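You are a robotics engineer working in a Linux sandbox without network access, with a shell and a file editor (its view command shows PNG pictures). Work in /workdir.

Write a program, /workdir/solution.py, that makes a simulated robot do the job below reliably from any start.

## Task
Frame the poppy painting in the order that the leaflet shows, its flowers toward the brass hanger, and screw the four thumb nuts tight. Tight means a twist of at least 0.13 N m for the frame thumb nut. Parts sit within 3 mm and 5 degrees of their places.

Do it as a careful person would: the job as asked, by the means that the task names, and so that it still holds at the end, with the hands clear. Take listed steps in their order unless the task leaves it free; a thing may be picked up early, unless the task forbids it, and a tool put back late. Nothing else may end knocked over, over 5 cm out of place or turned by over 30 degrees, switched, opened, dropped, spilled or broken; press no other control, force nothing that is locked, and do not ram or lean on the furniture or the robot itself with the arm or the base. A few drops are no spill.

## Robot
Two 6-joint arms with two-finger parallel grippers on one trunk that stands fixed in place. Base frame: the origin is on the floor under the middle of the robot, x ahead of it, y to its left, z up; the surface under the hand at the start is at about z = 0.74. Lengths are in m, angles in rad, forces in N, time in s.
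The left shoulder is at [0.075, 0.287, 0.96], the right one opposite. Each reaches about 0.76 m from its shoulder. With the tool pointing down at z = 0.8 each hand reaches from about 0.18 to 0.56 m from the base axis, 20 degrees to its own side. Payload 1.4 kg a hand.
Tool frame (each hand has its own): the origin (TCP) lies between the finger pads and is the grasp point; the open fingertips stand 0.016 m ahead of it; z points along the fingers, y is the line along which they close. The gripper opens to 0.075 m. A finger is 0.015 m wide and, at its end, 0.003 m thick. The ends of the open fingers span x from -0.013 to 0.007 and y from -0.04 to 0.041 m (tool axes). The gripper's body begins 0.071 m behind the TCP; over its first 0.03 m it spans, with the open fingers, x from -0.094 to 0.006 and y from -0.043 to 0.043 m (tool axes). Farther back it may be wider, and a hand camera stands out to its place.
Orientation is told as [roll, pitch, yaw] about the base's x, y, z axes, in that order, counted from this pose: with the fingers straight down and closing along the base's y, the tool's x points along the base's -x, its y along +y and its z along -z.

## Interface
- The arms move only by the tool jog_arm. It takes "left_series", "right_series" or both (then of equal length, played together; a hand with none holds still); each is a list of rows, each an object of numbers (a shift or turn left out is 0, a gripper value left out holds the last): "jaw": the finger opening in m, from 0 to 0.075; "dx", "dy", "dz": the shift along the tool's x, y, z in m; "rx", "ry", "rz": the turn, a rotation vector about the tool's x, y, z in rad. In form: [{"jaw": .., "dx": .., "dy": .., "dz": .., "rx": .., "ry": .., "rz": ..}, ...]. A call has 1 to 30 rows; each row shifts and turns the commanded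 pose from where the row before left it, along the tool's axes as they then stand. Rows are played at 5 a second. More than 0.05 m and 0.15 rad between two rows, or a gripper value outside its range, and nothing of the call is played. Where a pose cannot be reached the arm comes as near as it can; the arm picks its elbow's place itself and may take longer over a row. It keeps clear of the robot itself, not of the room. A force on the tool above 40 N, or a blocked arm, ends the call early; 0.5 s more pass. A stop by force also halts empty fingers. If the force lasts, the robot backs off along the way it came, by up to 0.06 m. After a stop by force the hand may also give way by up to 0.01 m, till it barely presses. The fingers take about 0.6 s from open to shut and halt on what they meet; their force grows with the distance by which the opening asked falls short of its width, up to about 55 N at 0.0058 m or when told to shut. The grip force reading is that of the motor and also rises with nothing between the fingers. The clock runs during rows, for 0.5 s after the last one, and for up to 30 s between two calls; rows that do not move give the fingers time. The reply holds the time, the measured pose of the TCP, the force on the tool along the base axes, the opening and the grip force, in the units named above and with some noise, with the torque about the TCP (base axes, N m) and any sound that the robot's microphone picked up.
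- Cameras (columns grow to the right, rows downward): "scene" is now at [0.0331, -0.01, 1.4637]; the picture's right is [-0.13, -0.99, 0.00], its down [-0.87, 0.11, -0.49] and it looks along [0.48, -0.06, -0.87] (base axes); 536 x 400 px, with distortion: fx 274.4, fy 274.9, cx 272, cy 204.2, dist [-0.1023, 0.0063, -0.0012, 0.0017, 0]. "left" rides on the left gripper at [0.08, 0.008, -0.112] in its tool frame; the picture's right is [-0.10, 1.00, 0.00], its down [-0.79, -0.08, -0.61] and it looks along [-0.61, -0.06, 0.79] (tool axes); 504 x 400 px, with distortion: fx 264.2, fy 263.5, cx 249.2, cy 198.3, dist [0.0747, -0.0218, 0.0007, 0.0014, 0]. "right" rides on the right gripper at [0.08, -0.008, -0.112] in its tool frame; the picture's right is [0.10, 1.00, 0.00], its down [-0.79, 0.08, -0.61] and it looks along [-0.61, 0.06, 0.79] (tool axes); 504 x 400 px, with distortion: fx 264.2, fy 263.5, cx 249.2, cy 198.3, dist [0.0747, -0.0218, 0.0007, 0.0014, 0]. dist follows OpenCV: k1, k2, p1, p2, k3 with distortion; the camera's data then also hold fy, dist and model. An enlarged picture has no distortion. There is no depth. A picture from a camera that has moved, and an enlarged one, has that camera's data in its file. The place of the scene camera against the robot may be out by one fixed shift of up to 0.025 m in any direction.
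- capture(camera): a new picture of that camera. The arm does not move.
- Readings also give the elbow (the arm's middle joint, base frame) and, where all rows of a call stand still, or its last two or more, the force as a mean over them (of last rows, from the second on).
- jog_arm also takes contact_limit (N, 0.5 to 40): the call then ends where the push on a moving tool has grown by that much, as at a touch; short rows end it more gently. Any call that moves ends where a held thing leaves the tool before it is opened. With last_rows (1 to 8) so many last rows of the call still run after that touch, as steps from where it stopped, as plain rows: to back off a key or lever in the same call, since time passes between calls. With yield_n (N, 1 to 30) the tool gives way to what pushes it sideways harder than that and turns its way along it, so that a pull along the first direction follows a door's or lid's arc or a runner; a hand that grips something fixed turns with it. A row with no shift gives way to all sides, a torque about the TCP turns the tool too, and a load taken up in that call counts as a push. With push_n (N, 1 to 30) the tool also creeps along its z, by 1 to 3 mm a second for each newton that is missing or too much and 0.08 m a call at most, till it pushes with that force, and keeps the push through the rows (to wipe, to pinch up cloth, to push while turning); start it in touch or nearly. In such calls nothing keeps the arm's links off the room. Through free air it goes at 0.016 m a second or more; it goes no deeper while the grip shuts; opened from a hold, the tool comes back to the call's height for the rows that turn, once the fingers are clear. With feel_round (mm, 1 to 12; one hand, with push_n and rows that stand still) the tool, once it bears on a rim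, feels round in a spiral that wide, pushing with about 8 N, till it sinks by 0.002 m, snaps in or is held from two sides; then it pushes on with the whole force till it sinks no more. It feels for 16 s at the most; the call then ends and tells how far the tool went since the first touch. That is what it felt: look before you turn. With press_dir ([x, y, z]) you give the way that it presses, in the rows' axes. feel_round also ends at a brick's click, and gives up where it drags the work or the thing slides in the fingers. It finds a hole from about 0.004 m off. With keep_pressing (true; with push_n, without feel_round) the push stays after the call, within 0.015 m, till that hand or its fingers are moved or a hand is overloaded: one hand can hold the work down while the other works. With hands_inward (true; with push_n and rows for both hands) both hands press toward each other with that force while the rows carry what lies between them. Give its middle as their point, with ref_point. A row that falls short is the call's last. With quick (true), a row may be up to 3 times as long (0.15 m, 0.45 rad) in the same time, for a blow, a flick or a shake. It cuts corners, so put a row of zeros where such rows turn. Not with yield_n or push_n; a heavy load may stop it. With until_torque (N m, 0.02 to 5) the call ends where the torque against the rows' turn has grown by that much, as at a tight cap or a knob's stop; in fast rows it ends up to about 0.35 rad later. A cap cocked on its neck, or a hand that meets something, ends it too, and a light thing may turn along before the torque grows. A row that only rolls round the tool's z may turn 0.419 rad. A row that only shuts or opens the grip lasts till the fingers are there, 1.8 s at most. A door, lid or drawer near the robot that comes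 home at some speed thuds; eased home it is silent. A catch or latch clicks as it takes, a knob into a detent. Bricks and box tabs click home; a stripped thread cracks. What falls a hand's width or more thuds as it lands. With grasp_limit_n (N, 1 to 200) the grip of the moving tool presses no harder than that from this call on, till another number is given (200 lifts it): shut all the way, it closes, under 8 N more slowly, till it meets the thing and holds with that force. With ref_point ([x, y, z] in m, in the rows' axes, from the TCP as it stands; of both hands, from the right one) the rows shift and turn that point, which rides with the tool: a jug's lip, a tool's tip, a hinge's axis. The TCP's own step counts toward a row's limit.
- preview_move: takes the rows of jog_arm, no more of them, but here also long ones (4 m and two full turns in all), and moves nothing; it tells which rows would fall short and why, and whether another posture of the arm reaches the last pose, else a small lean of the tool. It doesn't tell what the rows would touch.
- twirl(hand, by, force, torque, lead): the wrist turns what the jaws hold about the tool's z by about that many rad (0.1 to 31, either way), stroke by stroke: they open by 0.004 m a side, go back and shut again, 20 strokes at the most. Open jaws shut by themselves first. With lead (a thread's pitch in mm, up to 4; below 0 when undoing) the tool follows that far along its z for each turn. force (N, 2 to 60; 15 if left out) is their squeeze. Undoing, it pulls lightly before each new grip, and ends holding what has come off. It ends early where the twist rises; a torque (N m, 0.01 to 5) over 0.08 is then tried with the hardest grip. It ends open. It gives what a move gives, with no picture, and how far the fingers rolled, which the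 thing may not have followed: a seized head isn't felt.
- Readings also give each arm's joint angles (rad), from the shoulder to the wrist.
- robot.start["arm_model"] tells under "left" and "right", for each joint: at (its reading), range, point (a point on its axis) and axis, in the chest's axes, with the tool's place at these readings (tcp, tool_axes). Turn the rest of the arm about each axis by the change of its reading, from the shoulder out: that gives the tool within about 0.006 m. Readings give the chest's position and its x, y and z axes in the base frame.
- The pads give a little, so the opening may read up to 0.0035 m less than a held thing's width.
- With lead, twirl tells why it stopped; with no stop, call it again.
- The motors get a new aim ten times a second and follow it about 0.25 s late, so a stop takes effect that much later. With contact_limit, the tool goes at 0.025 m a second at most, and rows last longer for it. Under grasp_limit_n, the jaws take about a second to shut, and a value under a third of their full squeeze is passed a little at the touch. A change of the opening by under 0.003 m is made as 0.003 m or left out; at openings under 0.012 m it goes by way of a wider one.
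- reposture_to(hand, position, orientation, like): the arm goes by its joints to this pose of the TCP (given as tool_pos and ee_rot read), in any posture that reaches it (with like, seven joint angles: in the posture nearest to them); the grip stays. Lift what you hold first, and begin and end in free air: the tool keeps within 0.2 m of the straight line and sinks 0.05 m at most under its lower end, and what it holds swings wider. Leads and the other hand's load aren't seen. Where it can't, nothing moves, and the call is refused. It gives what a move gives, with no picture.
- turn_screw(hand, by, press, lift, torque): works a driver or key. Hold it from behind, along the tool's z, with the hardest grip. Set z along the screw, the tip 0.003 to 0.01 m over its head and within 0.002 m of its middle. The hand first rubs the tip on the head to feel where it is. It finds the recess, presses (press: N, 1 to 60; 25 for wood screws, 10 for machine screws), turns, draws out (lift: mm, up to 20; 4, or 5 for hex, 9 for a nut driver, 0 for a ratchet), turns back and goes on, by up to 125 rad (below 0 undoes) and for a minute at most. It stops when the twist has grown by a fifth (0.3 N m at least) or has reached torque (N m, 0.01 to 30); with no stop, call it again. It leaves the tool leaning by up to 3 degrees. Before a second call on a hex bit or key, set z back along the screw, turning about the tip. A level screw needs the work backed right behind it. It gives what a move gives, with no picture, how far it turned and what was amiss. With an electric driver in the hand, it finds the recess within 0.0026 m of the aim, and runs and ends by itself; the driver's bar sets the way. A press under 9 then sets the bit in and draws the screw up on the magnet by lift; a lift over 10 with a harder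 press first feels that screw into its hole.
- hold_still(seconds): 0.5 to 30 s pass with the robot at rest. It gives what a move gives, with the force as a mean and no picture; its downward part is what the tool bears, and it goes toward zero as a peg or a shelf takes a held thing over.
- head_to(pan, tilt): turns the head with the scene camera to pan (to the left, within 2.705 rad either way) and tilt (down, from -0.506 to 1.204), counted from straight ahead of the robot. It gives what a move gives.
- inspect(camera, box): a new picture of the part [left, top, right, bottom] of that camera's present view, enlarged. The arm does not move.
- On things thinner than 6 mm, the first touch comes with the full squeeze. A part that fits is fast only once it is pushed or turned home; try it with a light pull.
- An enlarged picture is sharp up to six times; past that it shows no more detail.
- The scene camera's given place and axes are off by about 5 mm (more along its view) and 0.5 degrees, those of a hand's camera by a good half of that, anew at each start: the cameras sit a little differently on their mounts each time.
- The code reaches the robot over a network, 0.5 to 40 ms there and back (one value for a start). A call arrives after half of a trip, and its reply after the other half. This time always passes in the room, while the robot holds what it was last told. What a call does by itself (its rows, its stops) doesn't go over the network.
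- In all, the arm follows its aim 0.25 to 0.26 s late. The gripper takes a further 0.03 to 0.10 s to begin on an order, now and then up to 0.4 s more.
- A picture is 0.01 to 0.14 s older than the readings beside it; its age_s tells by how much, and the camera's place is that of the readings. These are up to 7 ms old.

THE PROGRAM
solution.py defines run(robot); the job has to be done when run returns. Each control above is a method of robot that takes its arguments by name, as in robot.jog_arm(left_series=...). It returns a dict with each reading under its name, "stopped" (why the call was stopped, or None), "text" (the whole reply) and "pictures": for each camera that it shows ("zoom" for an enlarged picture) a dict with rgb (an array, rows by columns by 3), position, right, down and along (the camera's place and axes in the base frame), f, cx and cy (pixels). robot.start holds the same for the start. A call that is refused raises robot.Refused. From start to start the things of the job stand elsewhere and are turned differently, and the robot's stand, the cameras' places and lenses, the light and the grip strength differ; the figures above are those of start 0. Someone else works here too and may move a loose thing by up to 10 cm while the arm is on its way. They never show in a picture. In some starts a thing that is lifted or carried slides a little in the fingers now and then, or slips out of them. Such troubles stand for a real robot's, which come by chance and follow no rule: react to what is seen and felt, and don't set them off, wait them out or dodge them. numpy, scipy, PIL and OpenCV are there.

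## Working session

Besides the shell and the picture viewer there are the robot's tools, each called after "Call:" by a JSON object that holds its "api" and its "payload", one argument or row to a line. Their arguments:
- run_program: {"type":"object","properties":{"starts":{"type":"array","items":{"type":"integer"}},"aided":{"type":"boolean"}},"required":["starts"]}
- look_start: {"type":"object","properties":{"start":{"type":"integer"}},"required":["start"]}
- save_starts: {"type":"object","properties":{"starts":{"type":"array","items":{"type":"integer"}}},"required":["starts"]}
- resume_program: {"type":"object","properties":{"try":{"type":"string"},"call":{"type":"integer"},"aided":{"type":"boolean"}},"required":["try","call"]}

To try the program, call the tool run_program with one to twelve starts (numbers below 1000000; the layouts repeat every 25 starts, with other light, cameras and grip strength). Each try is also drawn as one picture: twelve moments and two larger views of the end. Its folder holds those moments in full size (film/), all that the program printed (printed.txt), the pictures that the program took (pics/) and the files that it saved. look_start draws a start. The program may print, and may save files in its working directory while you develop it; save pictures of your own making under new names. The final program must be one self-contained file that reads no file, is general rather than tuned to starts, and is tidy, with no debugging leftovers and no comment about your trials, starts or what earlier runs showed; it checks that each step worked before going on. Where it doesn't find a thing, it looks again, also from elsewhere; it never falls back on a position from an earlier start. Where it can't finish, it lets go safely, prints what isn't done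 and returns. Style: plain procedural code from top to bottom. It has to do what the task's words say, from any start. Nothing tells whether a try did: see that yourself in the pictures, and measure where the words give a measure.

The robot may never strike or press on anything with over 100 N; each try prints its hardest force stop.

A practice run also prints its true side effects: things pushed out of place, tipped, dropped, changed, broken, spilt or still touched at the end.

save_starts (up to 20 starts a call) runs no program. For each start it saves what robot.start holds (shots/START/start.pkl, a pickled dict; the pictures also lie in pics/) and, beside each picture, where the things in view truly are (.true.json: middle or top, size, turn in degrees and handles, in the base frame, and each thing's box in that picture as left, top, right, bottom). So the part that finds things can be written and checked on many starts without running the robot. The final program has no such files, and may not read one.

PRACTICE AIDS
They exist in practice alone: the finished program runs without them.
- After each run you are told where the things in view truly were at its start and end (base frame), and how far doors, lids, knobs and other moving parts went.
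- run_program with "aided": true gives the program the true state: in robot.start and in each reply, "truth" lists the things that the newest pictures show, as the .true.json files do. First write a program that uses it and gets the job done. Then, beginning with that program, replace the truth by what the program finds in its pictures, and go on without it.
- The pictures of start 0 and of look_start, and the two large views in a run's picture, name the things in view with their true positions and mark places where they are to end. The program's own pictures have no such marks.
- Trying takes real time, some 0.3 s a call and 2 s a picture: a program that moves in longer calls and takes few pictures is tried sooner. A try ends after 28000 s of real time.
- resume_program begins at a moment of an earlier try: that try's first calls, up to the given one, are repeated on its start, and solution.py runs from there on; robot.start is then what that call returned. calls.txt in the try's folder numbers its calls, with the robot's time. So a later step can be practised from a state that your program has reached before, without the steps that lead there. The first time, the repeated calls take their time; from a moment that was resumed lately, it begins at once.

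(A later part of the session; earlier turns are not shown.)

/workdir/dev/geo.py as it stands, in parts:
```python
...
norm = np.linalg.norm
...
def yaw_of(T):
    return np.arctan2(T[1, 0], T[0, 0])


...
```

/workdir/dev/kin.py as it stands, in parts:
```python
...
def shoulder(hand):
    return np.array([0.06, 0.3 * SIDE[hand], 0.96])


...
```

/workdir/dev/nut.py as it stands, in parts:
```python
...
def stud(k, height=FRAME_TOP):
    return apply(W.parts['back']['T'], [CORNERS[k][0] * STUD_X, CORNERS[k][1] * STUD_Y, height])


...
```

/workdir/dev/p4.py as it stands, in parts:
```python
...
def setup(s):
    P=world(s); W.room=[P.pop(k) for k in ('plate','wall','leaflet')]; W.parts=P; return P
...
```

```bash
cd /workdir/dev && cat lay.py nut.py aided.py trail.py
```

```text
# ---------------------------------------------------------------- the layers

PINCHED = ('painting', 'pane')


def choose(name, back):
    """The easiest way to bring a layer from where it lies into the back."""
    ways, T = [], W.parts[name]['T']
    there, here = obstacles([name] + LAYERS[:LAYERS.index(name)]), obstacles(LAYERS[:LAYERS.index(name) + 1] + ['back'])
    here.append(dict(W.parts['back'], T=back))
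    grips = pinch_grips(name) if name in PINCHED else border_grips(name)
    for hand in SIDE:
        picks = pinch_picks(hand, grips, T, there) if name in PINCHED else [border_picks(hand, grips, T, there)]
        able = np.nonzero(picks[0] > 0)[0]
        for flip in (0, np.pi)[:1 if name == 'painting' else 2] if len(able) else ():
            seat, some = flat(0, 0, SEAT[name], flip), [grips[k] for k in able]
            if name in PINCHED:
                places = pinch_places(hand, name, some, back @ seat, here)
            else:
                raised = np.array([back @ flat(0, 0, WALL_H + 0.002, flip) for _ in some])
                places = [border_picks(hand, some, raised[0], here)]
            for i, k in enumerate(able):
                way = SimpleNamespace(hand=hand, grip=grips[k], seat=seat, ease=min(picks[0][k], places[0][i]),
                                      pick=[a[k] for a in picks[1:]], place=[a[i] for a in places[1:]])
                way.score = way.ease - grips[k].cost - 0.2 * sum(way.pick + way.place[1:]) + 0.03 * (hand == W.last)
                ways.append(way)
    return max(ways, key=lambda way: way.score + 10 * (way.ease > 0), default=None)


def measure_load(hand, name, view, loose=False):
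    """See how a held part sits in the fingers: a pinched sheet by the scene camera, others by the hand's own."""
    carry_loads()
    pivot = inv(W.arms[hand].load[1])[:3, 3]
    if name in PINCHED:
        near = norm(W.parts[name]['T'][:2, 3] - W.parts['back']['T'][:2, 3]) < 0.05
        view = scene_view(np.vstack([apply(W.parts[n]['T'], corners_of(n)) for n in [name] + ['back'] * int(near)]))
        if near:
            motion = align([view], [W.parts['back']], scenery(['back']), W.parts['back']['T'][:3, 3],
                           [0.003, 0.003, 1e-5, 1e-5, 1e-5, 0.01], (8, 5, 3, 2))[0]
            view['T'] = inv(motion) @ view['T']
        share = refit(name, [view], [0.003, 0.003, 0.0003, 0.01, 0.01, 0.04], (14, 8, 5, 3, 2), pivot)
    else:
        share = refit(name, [view], np.array([0.002, 0.002, 0.002, 0.03, 0.03, 0.02]), (10, 6, 4, 3, 2), pivot)
    hold(hand, name)
    return share


def take_by_border(hand, name, grip, force):
    """Take a part by its border from above and raise it. Returns whether it is held."""
    arm = W.arms[hand]

    def over(height=0.014):
        return shifted(W.parts[name]['T'] @ grip.T, height * UP)

    travel(hand, over(0.045), grip.width + 0.009)
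    sight(hand, name, True)
    settle(hand, over, 0.02 * UP, lambda: norm(miss_of(hand, over())[:2]) < 0.002, lambda: sight(hand, name), 3)
    line(hand, over(0), 0.004)
    trail('at grip', miss_of(hand, over(0)) * 1000)
    set_jaw(hand, 0.0, 6, grasp_limit_n=force)
    trail('jaw', arm.jaw, _T['last'][hand + '_grip_force'])
    hold(hand, name)
    line(hand, over(0.045), 0.01)
    measure_load(hand, name, capture(hand))
    return abs(arm.jaw - grip.width) < 0.004


def pinch_path(grip, dips, jaws, tilts, count=11):
    """Poses in a sheet's axes, and openings, with the lower finger under the sheet's edge; each goes from .. to."""
    rows = np.column_stack([np.linspace(*span, count) for span in (dips, jaws, tilts)])
    return np.array([under_edge(grip, *row) for row in rows]), rows[:, 1]


def take_by_pinch(hand, name, way):
    """Reach under a sheet's edge, nip it lightly, tip it up until it lies flat between the fingers and lift it."""
    arm, grip, (dip, tilt) = W.arms[hand], way.grip, way.pick

    def at(back, height=0.0):
        return shifted(W.parts[name]['T'] @ scoop(grip, dip, back), height * UP)

    travel(hand, at(0.018, 0.04), PINCH_JAW)
    sight(hand, name, True)
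    line(hand, at(0.022, 0.008), 0.008)
    take_up_miss(hand, 0.7)
    sight(hand, name)
    line(hand, at(0.016), 0.003)
    line(hand, at(0), 0.004)
    sight(hand, name)
    trail('scooped', miss_of(hand, at(0)) * 1000, arm.force)
    T, nip = W.parts[name]['T'], OVERLAP * np.tan(dip) + THICK[name]
    through(hand, steps(intended(hand), T @ under_edge(grip, dip, nip), 0.0015), [PINCH_JAW, nip + 0.003], grasp_limit_n=5)
    set_jaw(hand, 0.0, 6)
    trail('nipped', arm.jaw, nip, _T['last'][hand + '_grip_force'], arm.force); check_truth(name)
    poses = T @ pinch_path(grip, (dip, tilt), (nip, THICK[name]), (0.0, tilt))[0]
    if through(hand, poses):
        line(hand, poses[-1], 0.005)
    set_jaw(hand, 0.0, 4, grasp_limit_n=30)
    trail('closed', arm.jaw, _T['last'][hand + '_grip_force'], arm.force); check_truth(name)
    arm.load = (name, inv(grip.T))
    line(hand, shifted(intended(hand), 0.035 * UP), 0.01)
    measure_load(hand, name, None)
    trail('load', gap(np.eye(4), grip.T @ arm.load[1]) * 1000); true_of('rest', T[:3, 3])
    return arm.jaw > 0.0005


def holding_at(hand, T):
    """The tool's pose that puts the held part at a pose in the back's axes."""
    return W.parts['back']['T'] @ T @ inv(W.arms[hand].load[1])


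def come_over(hand, name, T, point, back, near):
    """Bring the held part to a pose in the back's axes, until the cameras show a point of it near its goal."""
    arm = W.arms[hand]

    def near_enough():
        miss = miss_of(hand, holding_at(hand, T), apply(arm.load[1], point))
        trail('over', name, miss * 1000)
        return norm(miss[:3] * [1, 1, 0.4]) + 0.06 * abs(miss[5]) < near

    travel(hand, shifted(holding_at(hand, T), (STUD_H + 0.025 - apply(T, point)[2]) * UP))
    measure_load(hand, name, sight(hand, 'back', True)[0])
    return settle(hand, lambda: holding_at(hand, T), W.parts['back']['T'][:3, :3] @ back, near_enough,
                  lambda: measure_load(hand, name, sight(hand, 'back')[0]), 6)


def lay_in(hand, name, way):
    """Dip one corner of a sheet into the pocket, slide it to the side wall, push its edge to the far wall and let go."""
    arm, side = W.arms[hand], way.grip.side
    edge = edge_frame(side)
    tilt = way.place[1] if name in PINCHED else 0.0055 / half_length(side)
    sign = -1 if (inv(edge) @ way.grip.T)[1, 0] > 0 else 1
    roll, low = sign * 0.005 / half_length(side + 1), max(SEAT[name] - 0.0015, WALL_H - 0.007)
    corner = apply(edge, [2 * half_length(side), -sign * half_length(side + 1), 0])
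    axes = (way.seat @ edge)[:3, :3] * [1, -sign, 1]

    def sheet(ahead, aside, height, tilt=tilt, roll=0.0):
        return shifted(way.seat @ tipped(side, tilt, roll), axes @ [ahead, aside, height - SEAT[name]])

    come_over(hand, name, sheet(-0.003, -0.002, WALL_H + 0.004, roll=roll), corner, axes @ [0, -0.002, 0.022], 0.0018)
    mark(name + '_over')
    marks = [sheet(-0.003, -0.002, low, roll=roll), sheet(-0.003, 0.002, low, roll=roll), sheet(-0.002, 0.0015, low),
             sheet(0.0035, 0.001, low)]
    marks.append(sheet(0.0035, 0.001, SEAT[name] - 0.0005) if name in PINCHED else sheet(0.0035, 0.001, SEAT[name] + 0.003, 0))
    for T in marks:
        line(hand, holding_at(hand, T), 0.002)
        trail('step', (apply(inv(W.parts['back']['T']) @ W.parts[name]['T'], corner) - apply(way.seat, corner)) @ axes * 1000, arm.force)
        check_truth(name)
    W.parts['back']['T'] = W.parts['back']['T'] @ pose(axes @ [0.0025, 0.0005, 0])
    if name in PINCHED:
        poses, jaws = pinch_path(way.grip, (tilt, way.place[0]), (0.013, 0.02), (tilt, letting_go(name, side)))
        poses = W.parts['back']['T'] @ shifted(way.seat @ poses, 0.001 * axes[:, 0]) @ inv(arm.load[1] @ way.grip.T)
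        set_jaw(hand, 0.013, 3)
        arm.load = None
        through(hand, poses[1:], jaws[1:])
        check_truth(name)
        line(hand, poses[-1] @ pose([0, 0, -0.022]), 0.003)
    else:
        set_jaw(hand, way.grip.width + 0.007, 3)
        arm.load = None
    W.parts[name]['T'] = W.parts['back']['T'] @ way.seat
    line(hand, shifted(intended(hand), 0.04 * UP), 0.012)


def lay_on(hand, name, way):
    """Lower the frame over the studs."""
    arm = W.arms[hand]
    for attempt in range(5):
        come_over(hand, name, shifted(way.seat, (STUD_H + 0.003 - WALL_H) * UP), np.zeros(3), 0.015 * UP, 0.0009)
        mark(name + '_over')
        line(hand, shifted(intended(hand), (W.parts['back']['T'][2, 3] + STUD_H - 0.008 - W.parts[name]['T'][2, 3]) * UP), 0.002)
        trail('down', in_pocket(name) * 1000, arm.force); check_truth(name)
        measure_load(hand, name, sight(hand, 'back')[0])
        tops = apply(inv(W.parts['back']['T']) @ W.parts[name]['T'], [[i * STUD_X, j * STUD_Y, 0] for i, j in CORNERS])[:, 2]
        trail('tops', tops * 1000)
        if tops.max() < STUD_H - 0.002:
            break
        line(hand, shifted(intended(hand), 0.03 * UP), 0.006)
    line(hand, shifted(intended(hand), (W.parts['back']['T'][2, 3] + WALL_H - 0.001 - W.parts[name]['T'][2, 3]) * UP), 0.003)
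    trail('down', in_pocket(name) * 1000, arm.force); check_truth(name)
    set_jaw(hand, way.grip.width + 0.007, 3)
    arm.load = None
    W.parts[name]['T'] = W.parts['back']['T'] @ way.seat
    line(hand, shifted(intended(hand), 0.05 * UP), 0.012)


def overhang(name):
    """For each side of the pocket, how far a sheet reaches over its wall and how high it lies there, at both ends."""
    D = inv(W.parts['back']['T']) @ W.parts[name]['T']
    X = apply(D, [[i * SHEET_X, j * SHEET_Y, 0] for i, j in CORNERS])
    ends = [apply(inv(edge_frame(side)), X) for side in range(4)]
    ends = np.array([sorted(e[np.argsort(e[:, 0])[:2]].tolist(), key=lambda p: p[1]) for e in ends])
    return -ends[..., 0] - 0.001, ends[..., 2] - SEAT[name]


def inspect_seat(hand, name):
    views = sight(hand, 'back')
    views.append(enlarge(hand, views[0], apply(W.parts['back']['T'], corners_of('back')), 0))
    refit('back', views, [0.002, 0.002, 0, 0, 0, 0.02])
    refit(name, views, [0.002, 0.002, 0.003, 0.05, 0.05, 0.02], (10, 6, 3, 2))
    over, high = overhang(name)
    trail('SEAT', name, in_pocket(name) * 1000, 'over', over.mean(1) * 1000, 'high', high.mean(1) * 1000)
    check_truth(name)
    snap('seat', W.parts['back']['T'][:3, 3], 0.085)
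    return high.max() < 0.6 * (WALL_H - SEAT[name])


def nudge(name):
    """Push a sheet that lies on a wall into the pocket, through that wall's gap. Returns the hand that did it."""
    over, high = overhang(name)
    side = int((over.mean(1) + 0.3 * high.mean(1)).argmax())
    start = max(over[side].max(), 0) + 0.006
    poses, costs = pushes(side, 0.006 * np.sign(over[side, 1] - over[side, 0]), start)
    inward, things = edge_frame(side)[:3, 0], obstacles(LAYERS[:LAYERS.index(name) + 1])
    stages = [(W.parts['back']['T'] @ shifted(poses, d), 0, things) for d in (0 * UP, (start + 0.003) * inward, 0.04 * UP)]
    scores = {hand: ease(hand, stages) - costs + 0.2 * (hand == W.last) for hand in SIDE}
    hand = max(scores, key=lambda hand: scores[hand].max())
    T = poses[scores[hand].argmax()]
    trail('NUDGE', name, hand, side, start, scores[hand].max())

    def at(ahead, height):
        return W.parts['back']['T'] @ shifted(T, ahead * inward + height * UP)

    use(hand)
    travel(hand, at(0, 0.04), 0.0)
    sight(hand, 'back', True)
    settle(hand, lambda: at(0, 0.012), 0.02 * UP, lambda: norm(miss_of(hand, at(0, 0.012))[:3]) < 0.002,
           lambda: sight(hand, 'back'), 3)
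    line(hand, at(0, 0), 0.004)
    line(hand, at(start + 0.0025, 0), 0.002)
    line(hand, at(start - 0.005, 0), 0.003)
    line(hand, at(start - 0.005, 0.05), 0.012)
    D = inv(W.parts['back']['T']) @ W.parts[name]['T']
    W.parts[name]['T'] = W.parts['back']['T'] @ flat(0, 0, SEAT[name], np.round(yaw_of(D) / np.pi) * np.pi)
    return hand


def use(hand):
    if hand != W.last:
        park(W.last)
    W.last = hand


# ---------------------------------------------------------------- the nuts

NUT_JAW = 0.038
FRAME_TOP = WALL_H + FRAME_H
HEADINGS = np.radians(np.arange(-150, 151, 5))
LEANS = np.array([0.26, 0.38, 0.5, 0.62, 0.74, 0.86])


def nut_grips(headings, lean, low):
    """Tool poses, counted from the middle of what a nut stands on, with the fingertips low over it."""
    R = tool_axes(headings, lean)
    middle = np.array([-0.001, 0, TIP - (0.009 - low - 0.006 * np.sin(lean)) / np.cos(lean)])
    return pose(0.009 * UP - R @ middle, R)


def bearing(hand, point):
    return np.arctan2(*(point - shoulder(hand))[1::-1])


def stud(k, height=FRAME_TOP):
    return apply(W.parts['back']['T'], [CORNERS[k][0] * STUD_X, CORNERS[k][1] * STUD_Y, height])


def widest_stroke(hand, point, things):
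    """The lean, and the first and last heading, of the longest turn that the hand can make round a point."""
    best = (0.0, 0.0, 0.0)
    headings = bearing(hand, point) + HEADINGS
    for lean in LEANS[:-1]:
        able = ease(hand, [(shifted(nut_grips(headings, lean, 0.003), point), NUT_JAW, things)]) > 0.15
        ends = np.flatnonzero(np.diff(np.r_[0, able, 0])).reshape(-1, 2)
        for first, last in ends:
            if headings[last - 1] - headings[first] > best[1] - best[2] + 0.2:
                best = (lean, headings[last - 1], headings[first])
    return best


def see_held_nut(hand, view):
    """Find the hole of the held nut in an enlarged picture. Returns how clearly it shows."""
    name = W.arms[hand].load[0]
    carry_loads()
    T = W.parts[name]['T']
    view = enlarge(hand, view, apply(T, [[0.016 * i, 0.016 * j, NUT_H] for i, j in CORNERS]), 0)
    hole, contrast = find_disc(view, T @ pose(NUT_H * UP), HOLE_R, 0.006)
    W.parts[name]['T'] = shifted(T, hole - apply(T, NUT_H * UP))
    trail('held nut', (hole - apply(T, NUT_H * UP)) * 1000, contrast=contrast, views=[view], things=([W.parts[name]], []))
    hold(hand, name)
    return contrast


def take_nut(hand, name, heading, lean):
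    arm = W.arms[hand]

    def over(height=0.018):
        return shifted(nut_grips(heading, lean, 0.002), W.parts[name]['T'][:3, 3] + height * UP)

    def look():
        view = capture(hand)
        locate(hand, [view])
        view = enlarge(hand, hand_views(hand, [view])[0], W.parts[name]['T'][:3, 3] + 0.03 * np.array([[1, 1, 0], [-1, -1, 0], [1, -1, 0]]))
        refit(name, [view], [0.004, 0.004, 0, 0, 0, 0], (24, 12, 6, 3))

    travel(hand, over(0.06), NUT_JAW)
    view = capture(hand)
    locate(hand, [view], wide=0.06, study=True)
    refit(name, hand_views(hand, [view]), [0.006, 0.006, 0, 0, 0, 0], (12, 8, 5, 3))
    settle(hand, over, 0.02 * UP, lambda: norm(miss_of(hand, over())[:2]) < 0.0015, look, 3)
    line(hand, shifted(intended(hand), (over(0)[2, 3] - tool(hand)[2, 3]) * UP), 0.004)
    look()
    trail('at nut', miss_of(hand, over(0)) * 1000)
    set_jaw(hand, 0.0, 6, grasp_limit_n=25)
    held = inv(tool(hand)) @ W.parts[name]['T']
    arm.load = (name, shifted(held, [0, -held[1, 3], 0]))
    trail('jaw', arm.jaw, held[:3, 3] * 1000)
    line(hand, over(0.05), 0.012)
    see_held_nut(hand, capture(hand))
    return abs(arm.jaw - 2 * NUT_R) < 0.003


def put_nut(hand, name, k, heading, lean):
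    """Touch the frame with the held nut to learn its height, then slip it over a stud. Returns whether it went on."""
    arm, R = W.arms[hand], tool_axes(heading, lean)
    beside = W.parts['back']['T'][:3, :3] @ [-0.03 * CORNERS[k][0], -0.003 * CORNERS[k][1], 0]
    offset = np.zeros(3)

    def over(height, aside=0.0):
        return pose(stud(k, height) + offset + aside - R @ arm.load[1][:3, 3], R)

    def foot():
        """The height of the nut's foot. Under pressure the links take up a sixth of what the readings fall short."""
        return W.parts[name]['T'][2, 3] - TABLE + (tool(hand)[2, 3] - intended(hand)[2, 3]) / 6

    def look():
        view = capture(hand)
        near = enlarge(hand, view, stud(k) + 0.03 * np.array([[1, 1, 0], [-1, -1, 0], [1, -1, 0]]), 0)
        locate(hand, [view], ['back', 'frame'], level=True)
        return hand_views(hand, [near])[0]

    travel(hand, over(STUD_H + 0.025, beside))
    view = capture(hand)
    locate(hand, [view], wide=0.06, study=True)
    see_held_nut(hand, hand_views(hand, [view])[0])
    line(hand, over(FRAME_TOP + 0.012, beside), 0.008)
    take_up_miss(hand)
    line(hand, over(FRAME_TOP - 0.007, beside), 0.003)
    trail('touch', (foot() - FRAME_TOP) * 1000, (tool(hand)[2, 3] - intended(hand)[2, 3]) * 1000, arm.force); true_of('nut', stud(k))
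    arm.fix = pose((FRAME_TOP - foot()) * UP) @ arm.fix
    line(hand, over(STUD_H + 0.015, beside), 0.008)
    see_held_nut(hand, capture(hand))
    for attempt in range(8):
        def near_enough():
            miss = miss_of(hand, over(STUD_H + 0.013), arm.load[1][:3, 3])
            trail('over stud', miss * 1000)
            return norm(miss[:2]) < 0.0007

        def find_stud():
            view = look()
            shift, score = find_pin(view, stud(k), STUD_R, STUD_H - FRAME_TOP, 0.007)
            trail('pin', shift * 1000, score=score, views=[view], things=([dict(W.parts['back'], T=shifted(W.parts['back']['T'], shift))], [W.parts['frame']]))
            if score > 0.3:
                offset[:] = shift

        settle(hand, lambda: over(STUD_H + 0.013), 0.014 * UP, near_enough, find_stud, 5)
        true_of('nut', stud(k))
        line(hand, shifted(intended(hand), -(foot() - STUD_H + 0.011) * UP), 0.003)
        look()
        trail('on stud', (foot() - STUD_H) * 1000, (W.parts[name]['T'][:3, 3] - stud(k, STUD_H) - offset) * 1000, arm.force); true_of('nut', stud(k)); true_of('back')
        if foot() < STUD_H - 0.003:
            return True
        line(hand, shifted(intended(hand), 0.025 * UP), 0.008)
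    return False


def see_assembly(hand):
    """Follow the stacked parts in a hand's picture."""
    view = capture(hand)
    names = ['back'] + LAYERS + list(W.mounted)
    B = W.parts['back']['T']
    motion, share, count, _ = align([view], [W.parts[n] for n in names], scenery(names), B[:3, 3],
                                    [0.004, 0.004, 0.001, 0.004, 0.004, 0.03], (10, 6, 3, 2))
    trail('assembly', gap(B, motion @ B) * 1000, share=share, views=[view], things=([dict(W.parts[n], T=motion @ W.parts[n]['T']) for n in names], []))
    level = flat(*(motion @ B)[:2, 3], TABLE, yaw_of(motion @ B))
    for n in names:
        W.parts[n]['T'] = level @ inv(B) @ W.parts[n]['T']
    W.arms[hand].fix = level @ inv(motion @ B) @ W.arms[hand].fix
    return hand_views(hand, [view])[0]

KIND={'frame back':'back','poppy painting':'painting','red window mount':'red','cream window mount':'cream','gilt slip':'gilt','acrylic pane':'pane','walnut frame':'frame','frame thumb nut':'nut'}
PARK={'left':pose([0.21,0.35,1.0],tool_axes(0.3,0.25)),'right':pose([0.19,-0.47,1.0],tool_axes(-0.9,0.25))}
def park(h):
    if hasattr(W,'room'): travel(h,PARK[h],OPEN)
    else: swing(h,inverse(h,PARK[h])[0],OPEN)
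def box(T,*b): return {'kind':'box','T':T,'blocks':np.array([block(*b,'unsure')]),'rods':np.zeros((0,6))}
def make_room():
    P=W.parts
    ymax=max(0.43,max(apply(P[n]['T'],[[i*a,j*b,0] for i,j in CORNERS])[:,1].max() for n,a,b in (('frame',.096,.076),('pane',.075,.055)))+0.02)
    x=np.mean([P[n]['T'][0,3] for n in ('back','frame','painting')])+0.16
    W.room=[box(pose(),-0.3,0.17,-0.43,0.43,0.7,0.90),box(pose(),-0.3,1,ymax,1,0.7,1.5),box(pose([x,0,0.74],ry(0.45)),0,0.1,-0.25,0.21,0,0.3)]
def check_truth(name):
    r=W.robot.capture(camera='scene'); d={KIND.get(t['name']):t for t in r.get('truth') or []}
    if name in d and 'back' in d:
        t,b=d[name],d['back']; B=flat(*b['centre'][:2],0.74,np.radians(b['yaw']))@pose([0,-0.012,0])
        trail('TRUE',name,t['centre'],'yaw',t['yaw'],'tilt',t['tilt'],t['foot_top_z'],'in back',apply(inv(B),t['centre'])*1000,'back',b['centre'],b['yaw'])
    elif name in d: t=d[name]; trail('TRUE',name,t['centre'],'yaw',t['yaw'],'tilt',t['tilt'],t['foot_top_z'])
def aided_start(robot,hands=('right',)):
    W.robot=robot=Spy(robot)
    W.arms={h:new_arm(robot.start,h) for h in SIDE}
    for h in SIDE: park(h)
    r=robot.capture(camera='scene'); W.scene=view_of(r['pictures']['scene']); k=0
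    for t in r['truth']:
        if t['name'] in KIND:
            kind=name=KIND[t['name']]; T=flat(t['centre'][0],t['centre'][1],0.754 if kind in THICK else 0.74,np.radians(t['yaw']))
            if kind=='back': T=T@pose([0,-0.012,0])
            if kind=='nut': name=f'nut{k}'; k+=1
            W.parts[name]=part(kind,T)
            if kind in THICK: W.parts[name+' rest']=part('rest',shifted(T,[0,0,-0.014]))
    vs=[enlarge('scene',W.scene,np.array([[0.45,y+.22,.75],[0.45,y-.22,.75]]),0) for y in (0.3,-0.15)]
    mv=[t for t in scenery() if t['kind']!='rest']; ot=[t for t in scenery() if t['kind']=='rest']
    def mv_cam(M):
        W.scene['T']=inv(M)@W.scene['T']
        for v in vs: v['T']=W.scene['T']
    C=W.scene['T'][:3,3]
    mv_cam(best_motion(vs[1],mv,ot,C,lattice((.03,.003),(.03,.003),(.03,.01),(0,1),(0,1),(0,1)),4)[0])
    for it in range(2):
        mv_cam(align(vs,mv,ot,C,[.03]*3+[.01]*3,(14,8,5,3) if it==0 else (3,2))[0])
        for n,t in W.parts.items():
            if t['kind']!='rest': t['T']=align(vs,[t],scenery([n]),t['T'][:3,3],[.003,.003,1e-6,1e-6,1e-6,.02],(5,3,2))[0]@t['T']
    for h in hands:
        s=SIDE[h]; views=[]; qs=[]
        for x,y,hd,lean,roll in [(0.40,0.2,0,0.2,0),(0.42,0.08,-0.9,0.55,0.0),(0.34,0.12,0.2,0.1,-0.9),(0.48,0.2,0.1,0.6,0.6)]:
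            T=pose([x,y*s,0.90],tool_axes(hd*s,lean,roll*s)); swing(h,inverse(h,T)[0],OPEN); set_jaw(h,OPEN,1)
            views.append(capture(h)); a=W.arms[h]; qs.append((a.q.copy(),a.slack))
        find_fingertips(h,views); a=W.arms[h]
        now=(a.q,a.slack)
        for i,(v,(a.q,a.slack)) in enumerate(zip(views,qs)):
            a.fix=np.eye(4); locate(h,[dict(v,blind=finger_mask(dict(v,T=a.camera),np.eye(4),a.jaw))],wide=0.16 if i==0 else 0.09,study=True)
        trail('model',np.degrees(a.model[:6]),a.model[6:]*1000)
        if h!=hands[-1]: park(h)
    make_room()
def goto(h,T,jaw=None):
    q,m=joints_for(h,T); trail('goto',h,T[:3,3]*1000,margin=m); W.arms[h].fix=np.eye(4); swing(h,joints_for(h,T)[0],jaw)
def refind(name,views,spread=(.004,.004,1e-5,1e-5,1e-5,.02),reaches=(8,5,3,2)):
    t=W.parts[name]; M,share,count,cov=align(views,[t],scenery([name]),t['T'][:3,3],spread,reaches)
    d=gap(t['T'],M@t['T']); t['T']=M@t['T']; trail('refind',name,d*1000,share=share,count=count,views=views,things=([t],scenery([name])))
def say(tag,r): trail(tag,'\n    '+r['text'].replace('\n','\n    '))
def true_of(name,near=None):
    r=W.robot.capture(camera='scene'); out=[t for t in r['truth'] if name in t['name']]
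    if near is not None: out=sorted(out,key=lambda t:norm(np.array(t['centre'][:2])-near[:2]))[:1]
    for t in out: trail('TRUE',t['name'],t['centre'],'yaw',t.get('yaw'),'tilt',t.get('tilt'),t.get('foot_top_z'))
    return out
def raw_start(robot):
    W.robot=Spy(robot); return W.robot
def brief(tag,r,h='right'):
    keep=[l for l in r['text'].split('\n') if not any(k in l for k in ('left_' if h=='right' else 'right_','chest','head pan','elbow','joint angles','joints allow','mean force'))]
    trail(tag,' | '.join(keep).replace(h+'_',''))
def zoom(h,box,tag=''):
    p=W.robot.inspect(camera=h,box=box)['pictures']['zoom']; trail('zoom'+tag,views=[view_of(p)])

import pickle, time
_T=dict(n=0,t0=time.time(),log=open('trail.txt','w'))
np.set_printoptions(precision=2,suppress=True,linewidth=220)
def _draw(view,things,others):
    im=np.clip(view['rgb'],0,255).astype(np.uint8)[:,:,::-1].copy()
    if view['blind'] is not None:
        cs,_=cv2.findContours((view['blind']>0).astype(np.uint8),cv2.RETR_LIST,cv2.CHAIN_APPROX_NONE); cv2.drawContours(im,cs,-1,(255,128,0),1)
    if things:
        X,n,step=outline(view,things,others)
        if len(X):
            f,st,us=find_edges(view,X,n,step,3)
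            for uv,a,b,c in zip(project(view,X),f,st,us):
                if c: cv2.circle(im,tuple(np.round(uv*16).astype(int).tolist()),14,(0,255,0) if b>0.2 and abs(a)<0.9*max(1,view['f'][0]/900) else (0,0,255),-1,cv2.LINE_AA,4)
    return im
def trail(tag,*a,views=None,things=None,**k):
    s=f"[{_T.get('calls',0)} {_T.get('clock',0):.0f}s {time.time()-_T['t0']:.0f}r] {tag} "+' '.join(str(x) for x in a)+' '+' '.join(f'{n}={round(float(v),4) if isinstance(v,(float,np.floating)) else v}' for n,v in k.items())
    if views is not None:
        _T['n']+=1; s+=f" pic={_T['n']}"
        ims=[_draw(v,*(things or ([],[]))) for v in views]; H=max(i.shape[0] for i in ims)
        pickle.dump((tag,a,[dict(v,rgb=cv2.imencode('.jpg',np.clip(v['rgb'],0,255).astype(np.uint8),[cv2.IMWRITE_JPEG_QUALITY,98,cv2.IMWRITE_JPEG_SAMPLING_FACTOR,cv2.IMWRITE_JPEG_SAMPLING_FACTOR_444])[1],blind=None if v['blind'] is None else np.packbits(v['blind']>0)) for v in views],things,{h:(tool(h),m.jaw) for h,m in W.arms.items()}),open(f"v{_T['n']:03d}.pkl",'wb'))
        cv2.imwrite(f"v{_T['n']:03d}.jpg",np.hstack([cv2.copyMakeBorder(i,0,H-i.shape[0],0,0,0) for i in ims]))
    _T['log'].write(s+'\n'); _T['log'].flush()
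class Spy:
    def __init__(s,r): s._r=r; s.start=r.start; s.Refused=r.Refused
    def __getattr__(s,n):
        f=getattr(s._r,n)
        def call(**k):
            r=f(**k); _T['calls']=_T.get('calls',0)+1; _T['clock']=r.get('clock',_T.get('clock',0)); _T['last']=r if 'right_moment' in r else _T.get('last')
            if n in('capture','inspect'):
                for c,p in r.get('pictures',{}).items(): p['src']=(_T['calls'],k.get('camera'),n)
            if r.get('truth') is not None: _T['truth']=r['truth']
            if 'sound' in r['text'] or 'heard' in r['text']: trail('SOUND',[l for l in r['text'].split('\n') if 'sound' in l or 'heard' in l])
            return r
        return call
_view_of=view_of
def view_of(p): return dict(_view_of(p),src=p.get('src'))
def truth(*names):
    for t in _T.get('truth',[]):
        if any(n in t['name'] for n in names): trail('TRUE',t['name'],t['centre'],t['yaw'],'tilt',t['tilt'],t['foot_top_z'])
def snap(tag,X,half=0.08,hand=None):
    cam=hand or 'scene'
    v=capture(hand) if hand else W.scene
    z=enlarge(cam,v,np.array(X)+np.array([[half,half,0],[-half,-half,0],[half,-half,0],[-half,half,0]]))
    trail('snap',tag,views=[v,z] if hand else [z])

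def mark(tag):
    d={k:v for k,v in vars(W).items() if k!='robot'}
    pickle.dump((d,_T.get('calls',0)),open(f"mark_{tag}.pkl",'wb')); trail('MARK',tag,'call',_T.get('calls',0))
def unmark(robot,run,tag):
    import glob
    d,_T['calls']=pickle.load(open(glob.glob(f'/workdir/runs/{run}*/mark_{tag}.pkl')[0],'rb')); vars(W).update(d); W.robot=Spy(robot); return W.robot
```

```bash
cd /workdir/dev && cat exp18.py exp20.py exp21.py exp22.py p1.py p4.py t17.py show.py layouts.py dbg.py; ls ../runs | tail -30; ls ..; df -h /workdir
```

```text
def run(robot):
    aided_start(robot,('left','right')); mark('cal')
    for name in LAYERS:
        way=choose(name,W.parts['back']['T']); h=way.hand
        trail('WAY',name,h,way.ease,way.grip.side,np.degrees(way.pick+way.place),way.grip.cost)
        use(h)
        ok=take_by_pinch(h,name,way) if name in PINCHED else take_by_border(h,name,way.grip,40 if name=='frame' else 12)
        trail('HELD',ok)
        (lay_on if name=='frame' else lay_in)(h,name,way); mark(name+'_laid')
        for k in range(4):
            if inspect_seat(h,name) or name=='frame': break
            h=nudge(name)
        D=inv(W.parts['back']['T'])@W.parts[name]['T']
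        W.parts[name]['T']=W.parts['back']['T']@way.seat
        mark(name)
    park(W.last); mark('stack')
def run(robot):
    robot=unmark(robot,'023_start24','stack'); h='right'; a=W.arms[h]; W.mounted={}; W.last=h
    nuts=[n for n in W.parts if n.startswith('nut')]
    n=min(nuts,key=lambda n:norm(W.parts[n]['T'][:2,3]-shoulder(h)[:2])); p=W.parts[n]['T'][:3,3].copy()
    k=int(np.argmin([norm((stud(k)-shoulder(h))[:2]) for k in range(4)]))
    trail('HELD',take_nut(h,n,bearing(h,p),0.26)); mark('nut')
    ok=put_nut(h,n,k,bearing(h,stud(k)),0.26); trail('ON',ok)
    if not ok: return
    set_jaw(h,NUT_JAW,3,grasp_limit_n=6); a.load=None; W.mounted[n]=k; W.parts[n]['T']=pose(stud(k,0.04)); mark('on')
    lean,hi,lo=widest_stroke(h,stud(k),obstacles(['back',n]+LAYERS)); trail('range',lean,hi,lo); now=bearing(h,stud(k))
    def arc(p,q,step): return shifted(nut_grips(np.linspace(p,q,int(abs(p-q)/step)+2)[1:],lean,0.003),stud(k))
    for s in range(16):
        through(h,arc(now,hi,0.36),NUT_JAW,quick=True)
        v=see_assembly(h); z=enlarge(h,v,stud(k)+0.02*np.array([[1,1,0],[-1,-1,0],[1,-1,1]]),0)
        refit(n,[z],[0.0005,0.0005,0.002,0,0,0],(12,6,3)); trail('nut z',(W.parts[n]['T'][:3,3]-stud(k))*1000)
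        G=arc(hi,hi,1)[0]; trail('err',miss_of(h,G)*1000)
        set_jaw(h,0.0,5); w=a.jaw; gf=_T['last']['right_grip_force']
        through(h,arc(hi,lo,0.3),quick=True); r=_T['last']; now=lo
        trail('STROKE',s,np.array(r['right_moment']),a.force,w,a.jaw,gf,r['right_grip_force'],miss_of(h,arc(lo,lo,1)[0])*1000)
        set_jaw(h,NUT_JAW,2)
        t=true_of('nut',stud(k)); true_of('back'); mark(f's{s}')
        if t and t[0]['foot_top_z'][0]<0.7755 and s>12: break
def run(robot):
    unmark(robot,'026_start24','on'); keep=(W.parts,W.arms['right'].fix)
    robot=unmark(robot,'026_start24','s9'); h='right'; a=W.arms[h]; W.parts,a.fix=keep
    n,k=list(W.mounted.items())[0]
    lean,hi,lo=0.26,2.399,-1.44
    C=stud(k)+0.003*UP
    def at(hd): return shifted(nut_grips(np.array(hd),lean,0.003),C)
    def arc(p,q,step): return at(np.linspace(p,q,int(abs(p-q)/step)+2)[1:])
    whole=capture(h)
    def look(hd):
        top=apply(tool(h)@inv(nut_grips(hd,lean,0.003)),(NUT_H-0.003)*UP)
        v=enlarge(h,hand_views(h,[whole])[0],top+np.array([[0.022*i,0.022*j,0] for i,j in CORNERS]),0)
        p,c=find_nut(v,top,0.014); p,c=find_nut(v,p,0.004)
        P=inv(tool(h)); tip=apply(tool(h),[[0.006,s*0.02,TIP] for s in (1,-1)])
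        trail('look',hd,'nut',p*1000,'in tool',apply(P,p)*1000,'tips over frame',(tip[:,2]-p[2]+NUT_H)*1000,'miss',miss_of(h,at(np.array(hd)))[:3]*1000,a.force,c=c,views=[v],things=([part('nut',pose(p-NUT_H*UP))],[]))
        C[:]=p-NUT_H*UP
    def state(tag):
        r=_T['last']; true_of('zzz'); tr=_T['truth']
        nut=min([t for t in tr if 'nut' in t['name']],key=lambda t:norm(np.array(t['centre'][:2])-C[:2])); b=[t for t in tr if 'back' in t['name']][0]
        trail(tag,np.array(r['right_moment']),a.force,a.jaw,r['right_grip_force'],(a.aim-a.q)*1000,'nut',nut['yaw'],nut['centre'],'back',b['yaw'],b['centre'])
    through(h,arc(lo,1.0,0.2),NUT_JAW,quick=True); look(1.0)
    through(h,arc(1.0,1.4,0.1)); through(h,arc(1.4,1.0,0.1)); take_up_miss(h); look(1.0)
    through(h,arc(1.0,1.4,0.1)); through(h,arc(1.4,1.0,0.1)); look(1.0); state('open'); mark('centred')
    set_jaw(h,0.0,7,grasp_limit_n=200); state('shut'); now=1.0; mark('shut')
    for j in range(12):
        through(h,arc(now,now-0.04,0.021)); now-=0.04; state('TURN %.2f'%now)
    set_jaw(h,NUT_JAW,3); state('open'); look(now)
def run(robot):
    W.robot=robot=Spy(robot)
    W.arms={h:new_arm(robot.start,h) for h in SIDE}
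    for h in SIDE: park(h)
    robot.head_to(pan=-0.1,tilt=1.04)
    r=robot.capture(camera='scene'); W.scene=view_of(r['pictures']['scene'])
    vs=[enlarge('scene',W.scene,np.array([[x+.18*i,y+.19*j,.75] for i,j in CORNERS]),0) for x in (0.34,0.66) for y in (0.29,-0.08,-0.45)]
    pickle.dump(dict(truth=r['truth'],views=[dict(v,rgb=v['rgb'].astype(np.uint8)) for v in [W.scene]+vs]),open('survey.pkl','wb'))
from dbg import *
from layouts import things
import time
g=load('geo','kin','vis','plan'); globals().update(g)
KIND={'frame back':'back','poppy painting':'painting','red window mount':'red','cream window mount':'cream','gilt slip':'gilt','acrylic pane':'pane','walnut frame':'frame','frame thumb nut':'nut'}
def box(T,*b): return {'kind':'box','T':T,'blocks':np.array([block(*b,'unsure')]),'rods':np.zeros((0,6))}
def world(s):
    P={};k=0
    for t in things(s):
        if t['name'] in KIND:
            kind=name=KIND[t['name']]; T=flat(t['centre'][0],t['centre'][1],0.754 if kind in THICK else 0.74,np.radians(t['yaw']))
            if kind=='back': T=T@pose([0,-0.012,0])
            if kind=='nut': name=f'nut{k}'; k+=1
            P[name]=part(kind,T)
            if kind in THICK: P[name+' rest']=part('rest',shifted(T,[0,0,-0.014]))
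    ymax=max(0.43,max(apply(P[n]['T'],[[i*a,j*b,0] for i,j in CORNERS])[:,1].max() for n,a,b in (('frame',.096,.076),('pane',.075,.055)))+0.02)
    P['plate']=box(pose(),-0.3,0.17,-0.43,0.43,0.7,0.90); P['wall']=box(pose(),-0.3,1,ymax,1,0.7,1.5)
    x=np.mean([P[n]['T'][0,3] for n in ('back','frame','painting')])+0.16
    P['leaflet']=box(pose([x,0,0.74],ry(0.45)),0,0.1,-0.25,0.21,0,0.3)
    return P
def options(P,kind,B,gone=()):
    th=[t for n,t in P.items() if n!=kind and n not in gone]
    th2=[t for n,t in P.items() if n not in (kind,'back') and n not in gone]+[part('back',B)]
    out={}
    for h in SIDE:
        best=-9
        if kind in ('painting','pane'):
            G=pinch_grips(kind); a=pinch_picks(h,kind,G,P[kind]['T'],th)[0]
        else:
            G=border_grips(kind); a=border_picks(h,G,P[kind]['T'],th)
        ok=[x for x,v in zip(G,a) if v>0]
        for flip in ((0,) if kind=='painting' else (0,np.pi)) if ok else ():
            seat=B@flat(0,0,SEAT[kind],flip)
            b=pinch_places(h,kind,ok,seat,th2)[0] if kind in ('painting','pane') else border_picks(h,ok,shifted(seat,0.003*UP),th2)
            best=max(best,np.minimum(a[a>0],b).max())
        out[h]=(a.max(),best)
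    return out
if __name__=='__main__':
  for s in range(25):
    t0=time.time(); P=world(s); line=f'{s:2d} '
    for i,kind in enumerate(LAYERS):
        o=options(P,kind,P['back']['T'],LAYERS[:i])
        line+=f"{kind[:5]} "+' '.join(f"{h[0]}{max(a,-.9):4.1f}/{max(b,-.9):4.1f}" if a>0 else f'{h[0]}    -    ' for h,(a,b) in o.items())+' | '
    print(line,f'{time.time()-t0:.0f}')
from p1 import *
g=load('geo','kin','vis','ctl','plan','act','lay','nut'); globals().update(g)
def setup(s):
    P=world(s); W.room=[P.pop(k) for k in ('plate','wall','leaflet')]; W.parts=P; return P
if __name__=='__main__':
  for d in (0.3,0.4,0.5,0.52,0.54,0.56,0.58,0.60,0.62,0.64):
    p=shoulder('right')*[1,1,0]+[d*np.cos(.4),d*np.sin(.4),0.775]; out=[]
    for lean in (0.1,0.26,0.38,0.5,0.62,0.74):
        able=ease('right',[(shifted(nut_grips(0.4+HEADINGS,lean,0.003),p),NUT_JAW,None)])>0.15
        out.append(int(able.sum()*5))
    print(d,out)
  for lean in (0.26,.38,.5,.62,.74,.8,.86,.92):
    ds=np.arange(0.1,0.75,0.002); p=shoulder('right')*[1,1,0]+np.column_stack([ds,0*ds,0.74+0*ds])
    e=ease('right',[(shifted(nut_grips(0.,lean,0.002),p),NUT_JAW,[])]); print(lean,ds[e>0][[0,-1]] if (e>0).any() else None,e.max())
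  P=setup(2)
  for n in LAYERS:
    t=time.time(); w=choose(n,P['back']['T']); print(n,w and (w.hand,w.ease),time.time()-t)
from dbg import *
import time
from t16 import data,KIND
g=load('geo','kin','vis','ctl','plan','act','find'); LOG=[]
g['trail']=lambda *a,views=None,things=None,**k: LOG.append((a,k))
globals().update(g)
for f in sorted(glob.glob(sys.argv[1] if len(sys.argv)>1 else '/workdir/runs/031_*/survey.pkl')):
    vs,tr=data(f); t0=time.time(); W.scene=vs[0]; W.parts={}; LOG.clear()
    miss=find_parts(vs[1:]); ok=find_nuts(vs[1:],4); A=[];B=[];dy=[]
        c=[t for t in tr if KIND.get(t['name'])==p['kind']]
        if not c: continue
        t=min(c,key=lambda t:norm(np.array(t['centre'][:2])-p['T'][:2,3]))
        A.append(p['T'][:2,3]); B.append(np.array(t['centre'][:2])-(0.012*rz(np.radians(t['yaw']))[:2,1] if n=='back' else 0))
        if p['kind']!='nut': dy.append(np.degrees(wrap(yaw_of(p['T'])-np.radians(t['yaw']),2*np.pi if n in('back','painting') else np.pi)))
    A,B=np.array(A),np.array(B); a=(A-A.mean(0))@[1,1j]; b=(B-B.mean(0))@[1,1j]; k=(a*b.conj()).sum()/(abs(b)**2).sum()
    lv=[x[0][2] for x in LOG if x[0][0]=='level']
    print(f[-13:-11],miss,ok,'shift',((A-B).mean(0)*1000).round(),'scale %.1f rot %.1f'%((abs(k)-1)*1000,np.angle(k)*1000),'res',(abs(a-k*b)*1000).round().astype(int),'yaw max %.1f'%np.abs(np.array(dy)-np.degrees(np.angle(k))).max(),'lev',(lv[0]+lv[1]).round(),lv[1].round(),'%.0fs'%(time.time()-t0))
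    print('     shares',[round(x[1]['share'],2).item() for x in LOG if x[0][0]=='refit'],'spots',[round(float(x[1]['score']),2) for x in LOG if x[0][0][:4]=='spot'][4:],'leaflet %.3f'%W.room[2]['T'][0,3],W.room[2]['blocks'][0,[1,4]].round(2),'row %.3f'%np.mean([W.parts[n]['T'][0,3] for n in('back','frame','painting')]),len(W.room)-3)
import sys,cv2,numpy as np
# show.py run cols scale n n n ...
run=sys.argv[1]; cols=int(sys.argv[2]); s=float(sys.argv[3])
import glob
d=glob.glob(f'/workdir/runs/{run}*')[0]
ims=[]
for n in sys.argv[4:]:
    for k in (range(int(n.split('-')[0]),int(n.split('-')[-1])+1)):
        im=cv2.imread(f'{d}/v{k:03d}.jpg')
        if im is None: continue
        im=cv2.resize(im,None,fx=s,fy=s,interpolation=cv2.INTER_AREA); cv2.putText(im,str(k),(4,16),0,0.55,(255,255,255),2); ims.append(im)
W=max(i.shape[1] for i in ims); H=max(i.shape[0] for i in ims)
ims=[cv2.copyMakeBorder(i,0,H-i.shape[0],0,W-i.shape[1],0) for i in ims]
while len(ims)%cols: ims.append(ims[0]*0)
cv2.imwrite('/tmp/a.png',np.vstack([np.hstack(ims[i:i+cols]) for i in range(0,len(ims),cols)]))
import json,glob,numpy as np
def things(s):
    out=[]
    for d in (s,s+25):
      for f in glob.glob(f'/workdir/shots/{d}/pics/*.true.json'):
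        t=json.load(open(f)); t=t.get('things',t) if isinstance(t,dict) else t
        for x in t:
            if 'centre' in x and not any(y['name']==x['name'] and np.hypot(*(np.array(y['centre'])-x['centre'])[:2])<0.01 for y in out): out.append(x)
    return out
import json,sys,glob,pickle
import numpy as np, cv2
from util import loadpic,grid
np.set_printoptions(precision=4,suppress=True,linewidth=180)
def load(*names):
    g={}
    exec(''.join(open('/workdir/dev/'+n+'.py').read() for n in names),g)
    return g
def draw(g,view,things,others=[],s=1.0):
    im=cv2.resize(np.clip(view['rgb'],0,255).astype(np.uint8)[:,:,::-1].copy(),None,fx=s,fy=s,interpolation=cv2.INTER_CUBIC)
    X,n,step=g['outline'](view,things,others)
    if len(X):
        f,st,us=g['find_edges'](view,X,n,step,3)
        for uv,a,b,c in zip(g['project'](view,X),f,st,us):
            col=(255,0,255) if not c else (0,255,0) if b>0.2 and abs(a)<0.9 else (0,0,255)
            cv2.circle(im,tuple(np.round(((uv+0.5)*s-0.5)*16).astype(int).tolist()),16,col,-1,cv2.LINE_AA,4)
    return im

def loadv(run,n):
    tag,a,views,things,tools=pickle.load(open(glob.glob(f'/workdir/runs/{run}*/v{n:03d}.pkl')[0],'rb'))
    for v in views:
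        v['rgb']=cv2.imdecode(v['rgb'],1).astype(np.float32)
        if v['blind'] is not None: v['blind']=np.unpackbits(v['blind']).reshape(v['rgb'].shape[:2]).astype(np.float32)
    return tag,a,views,things,tools
017_start21
018_start24
019_start24
020_start21
020_start30
021_start24
021_start5
022_start24
023_start13
023_start21
023_start24
023_start5
024_start46
024_start49
025_start24
026_start24
027_start24
028_start24
029_start24
030_start24
031_start52
031_start57
031_start60
031_start61
031_start65
031_start66
031_start69
031_start70
031_start71
031_start73
__pycache__
dev
pics
runs
shots
solution.py
start0
Filesystem      Size  Used Avail Use% Mounted on
/dev/vda        252G  3.0G   79G   4% /
```

View /workdir/start0/pics/000_scene.png

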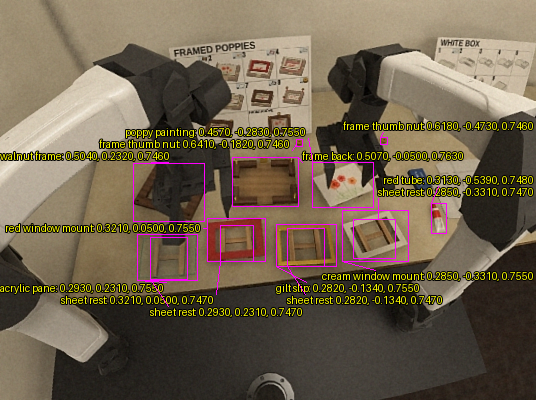

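```bash
cd /workdir/dev && cat > p5.py <<'E'
from p4 import *
import matplotlib
for s in range(25):
    P=setup(s); B=P['back']['T']
    dr=[norm((stud(k)-shoulder('right'))[:2]) for k in range(4)]; dl=[norm((stud(k)-shoulder('left'))[:2]) for k in range(4)]
    nuts=[p['T'][:2,3] for n,p in P.items() if n.startswith('nut')]
    print(f"{s:2d} back {B[0,3]:.2f} {B[1,3]:5.2f} {np.degrees(yaw_of(B)):4.0f} R",np.sort(dr).round(2),'L',np.sort(dl).round(2),'nuts',' '.join(f"({p[0]:.2f},{p[1]:.2f}|{norm(p-shoulder('right')[:2]):.2f})" for p in nuts))
E
python3 p5.py 2>&1 | tail -30 || true; python3 -c "import matplotlib; print(matplotlib.__version__)"
```

```text
Traceback (most recent call last):
  File "/workdir/dev/p5.py", line 2, in <module>
    import matplotlib
ModuleNotFoundError: No module named 'matplotlib'Traceback (most recent call last):
  File "<string>", line 1, in <module>
    import matplotlib; print(matplotlib.__version__)
    ^^^^^^^^^^^^^^^^^
ModuleNotFoundError: No module named 'matplotlib'
```

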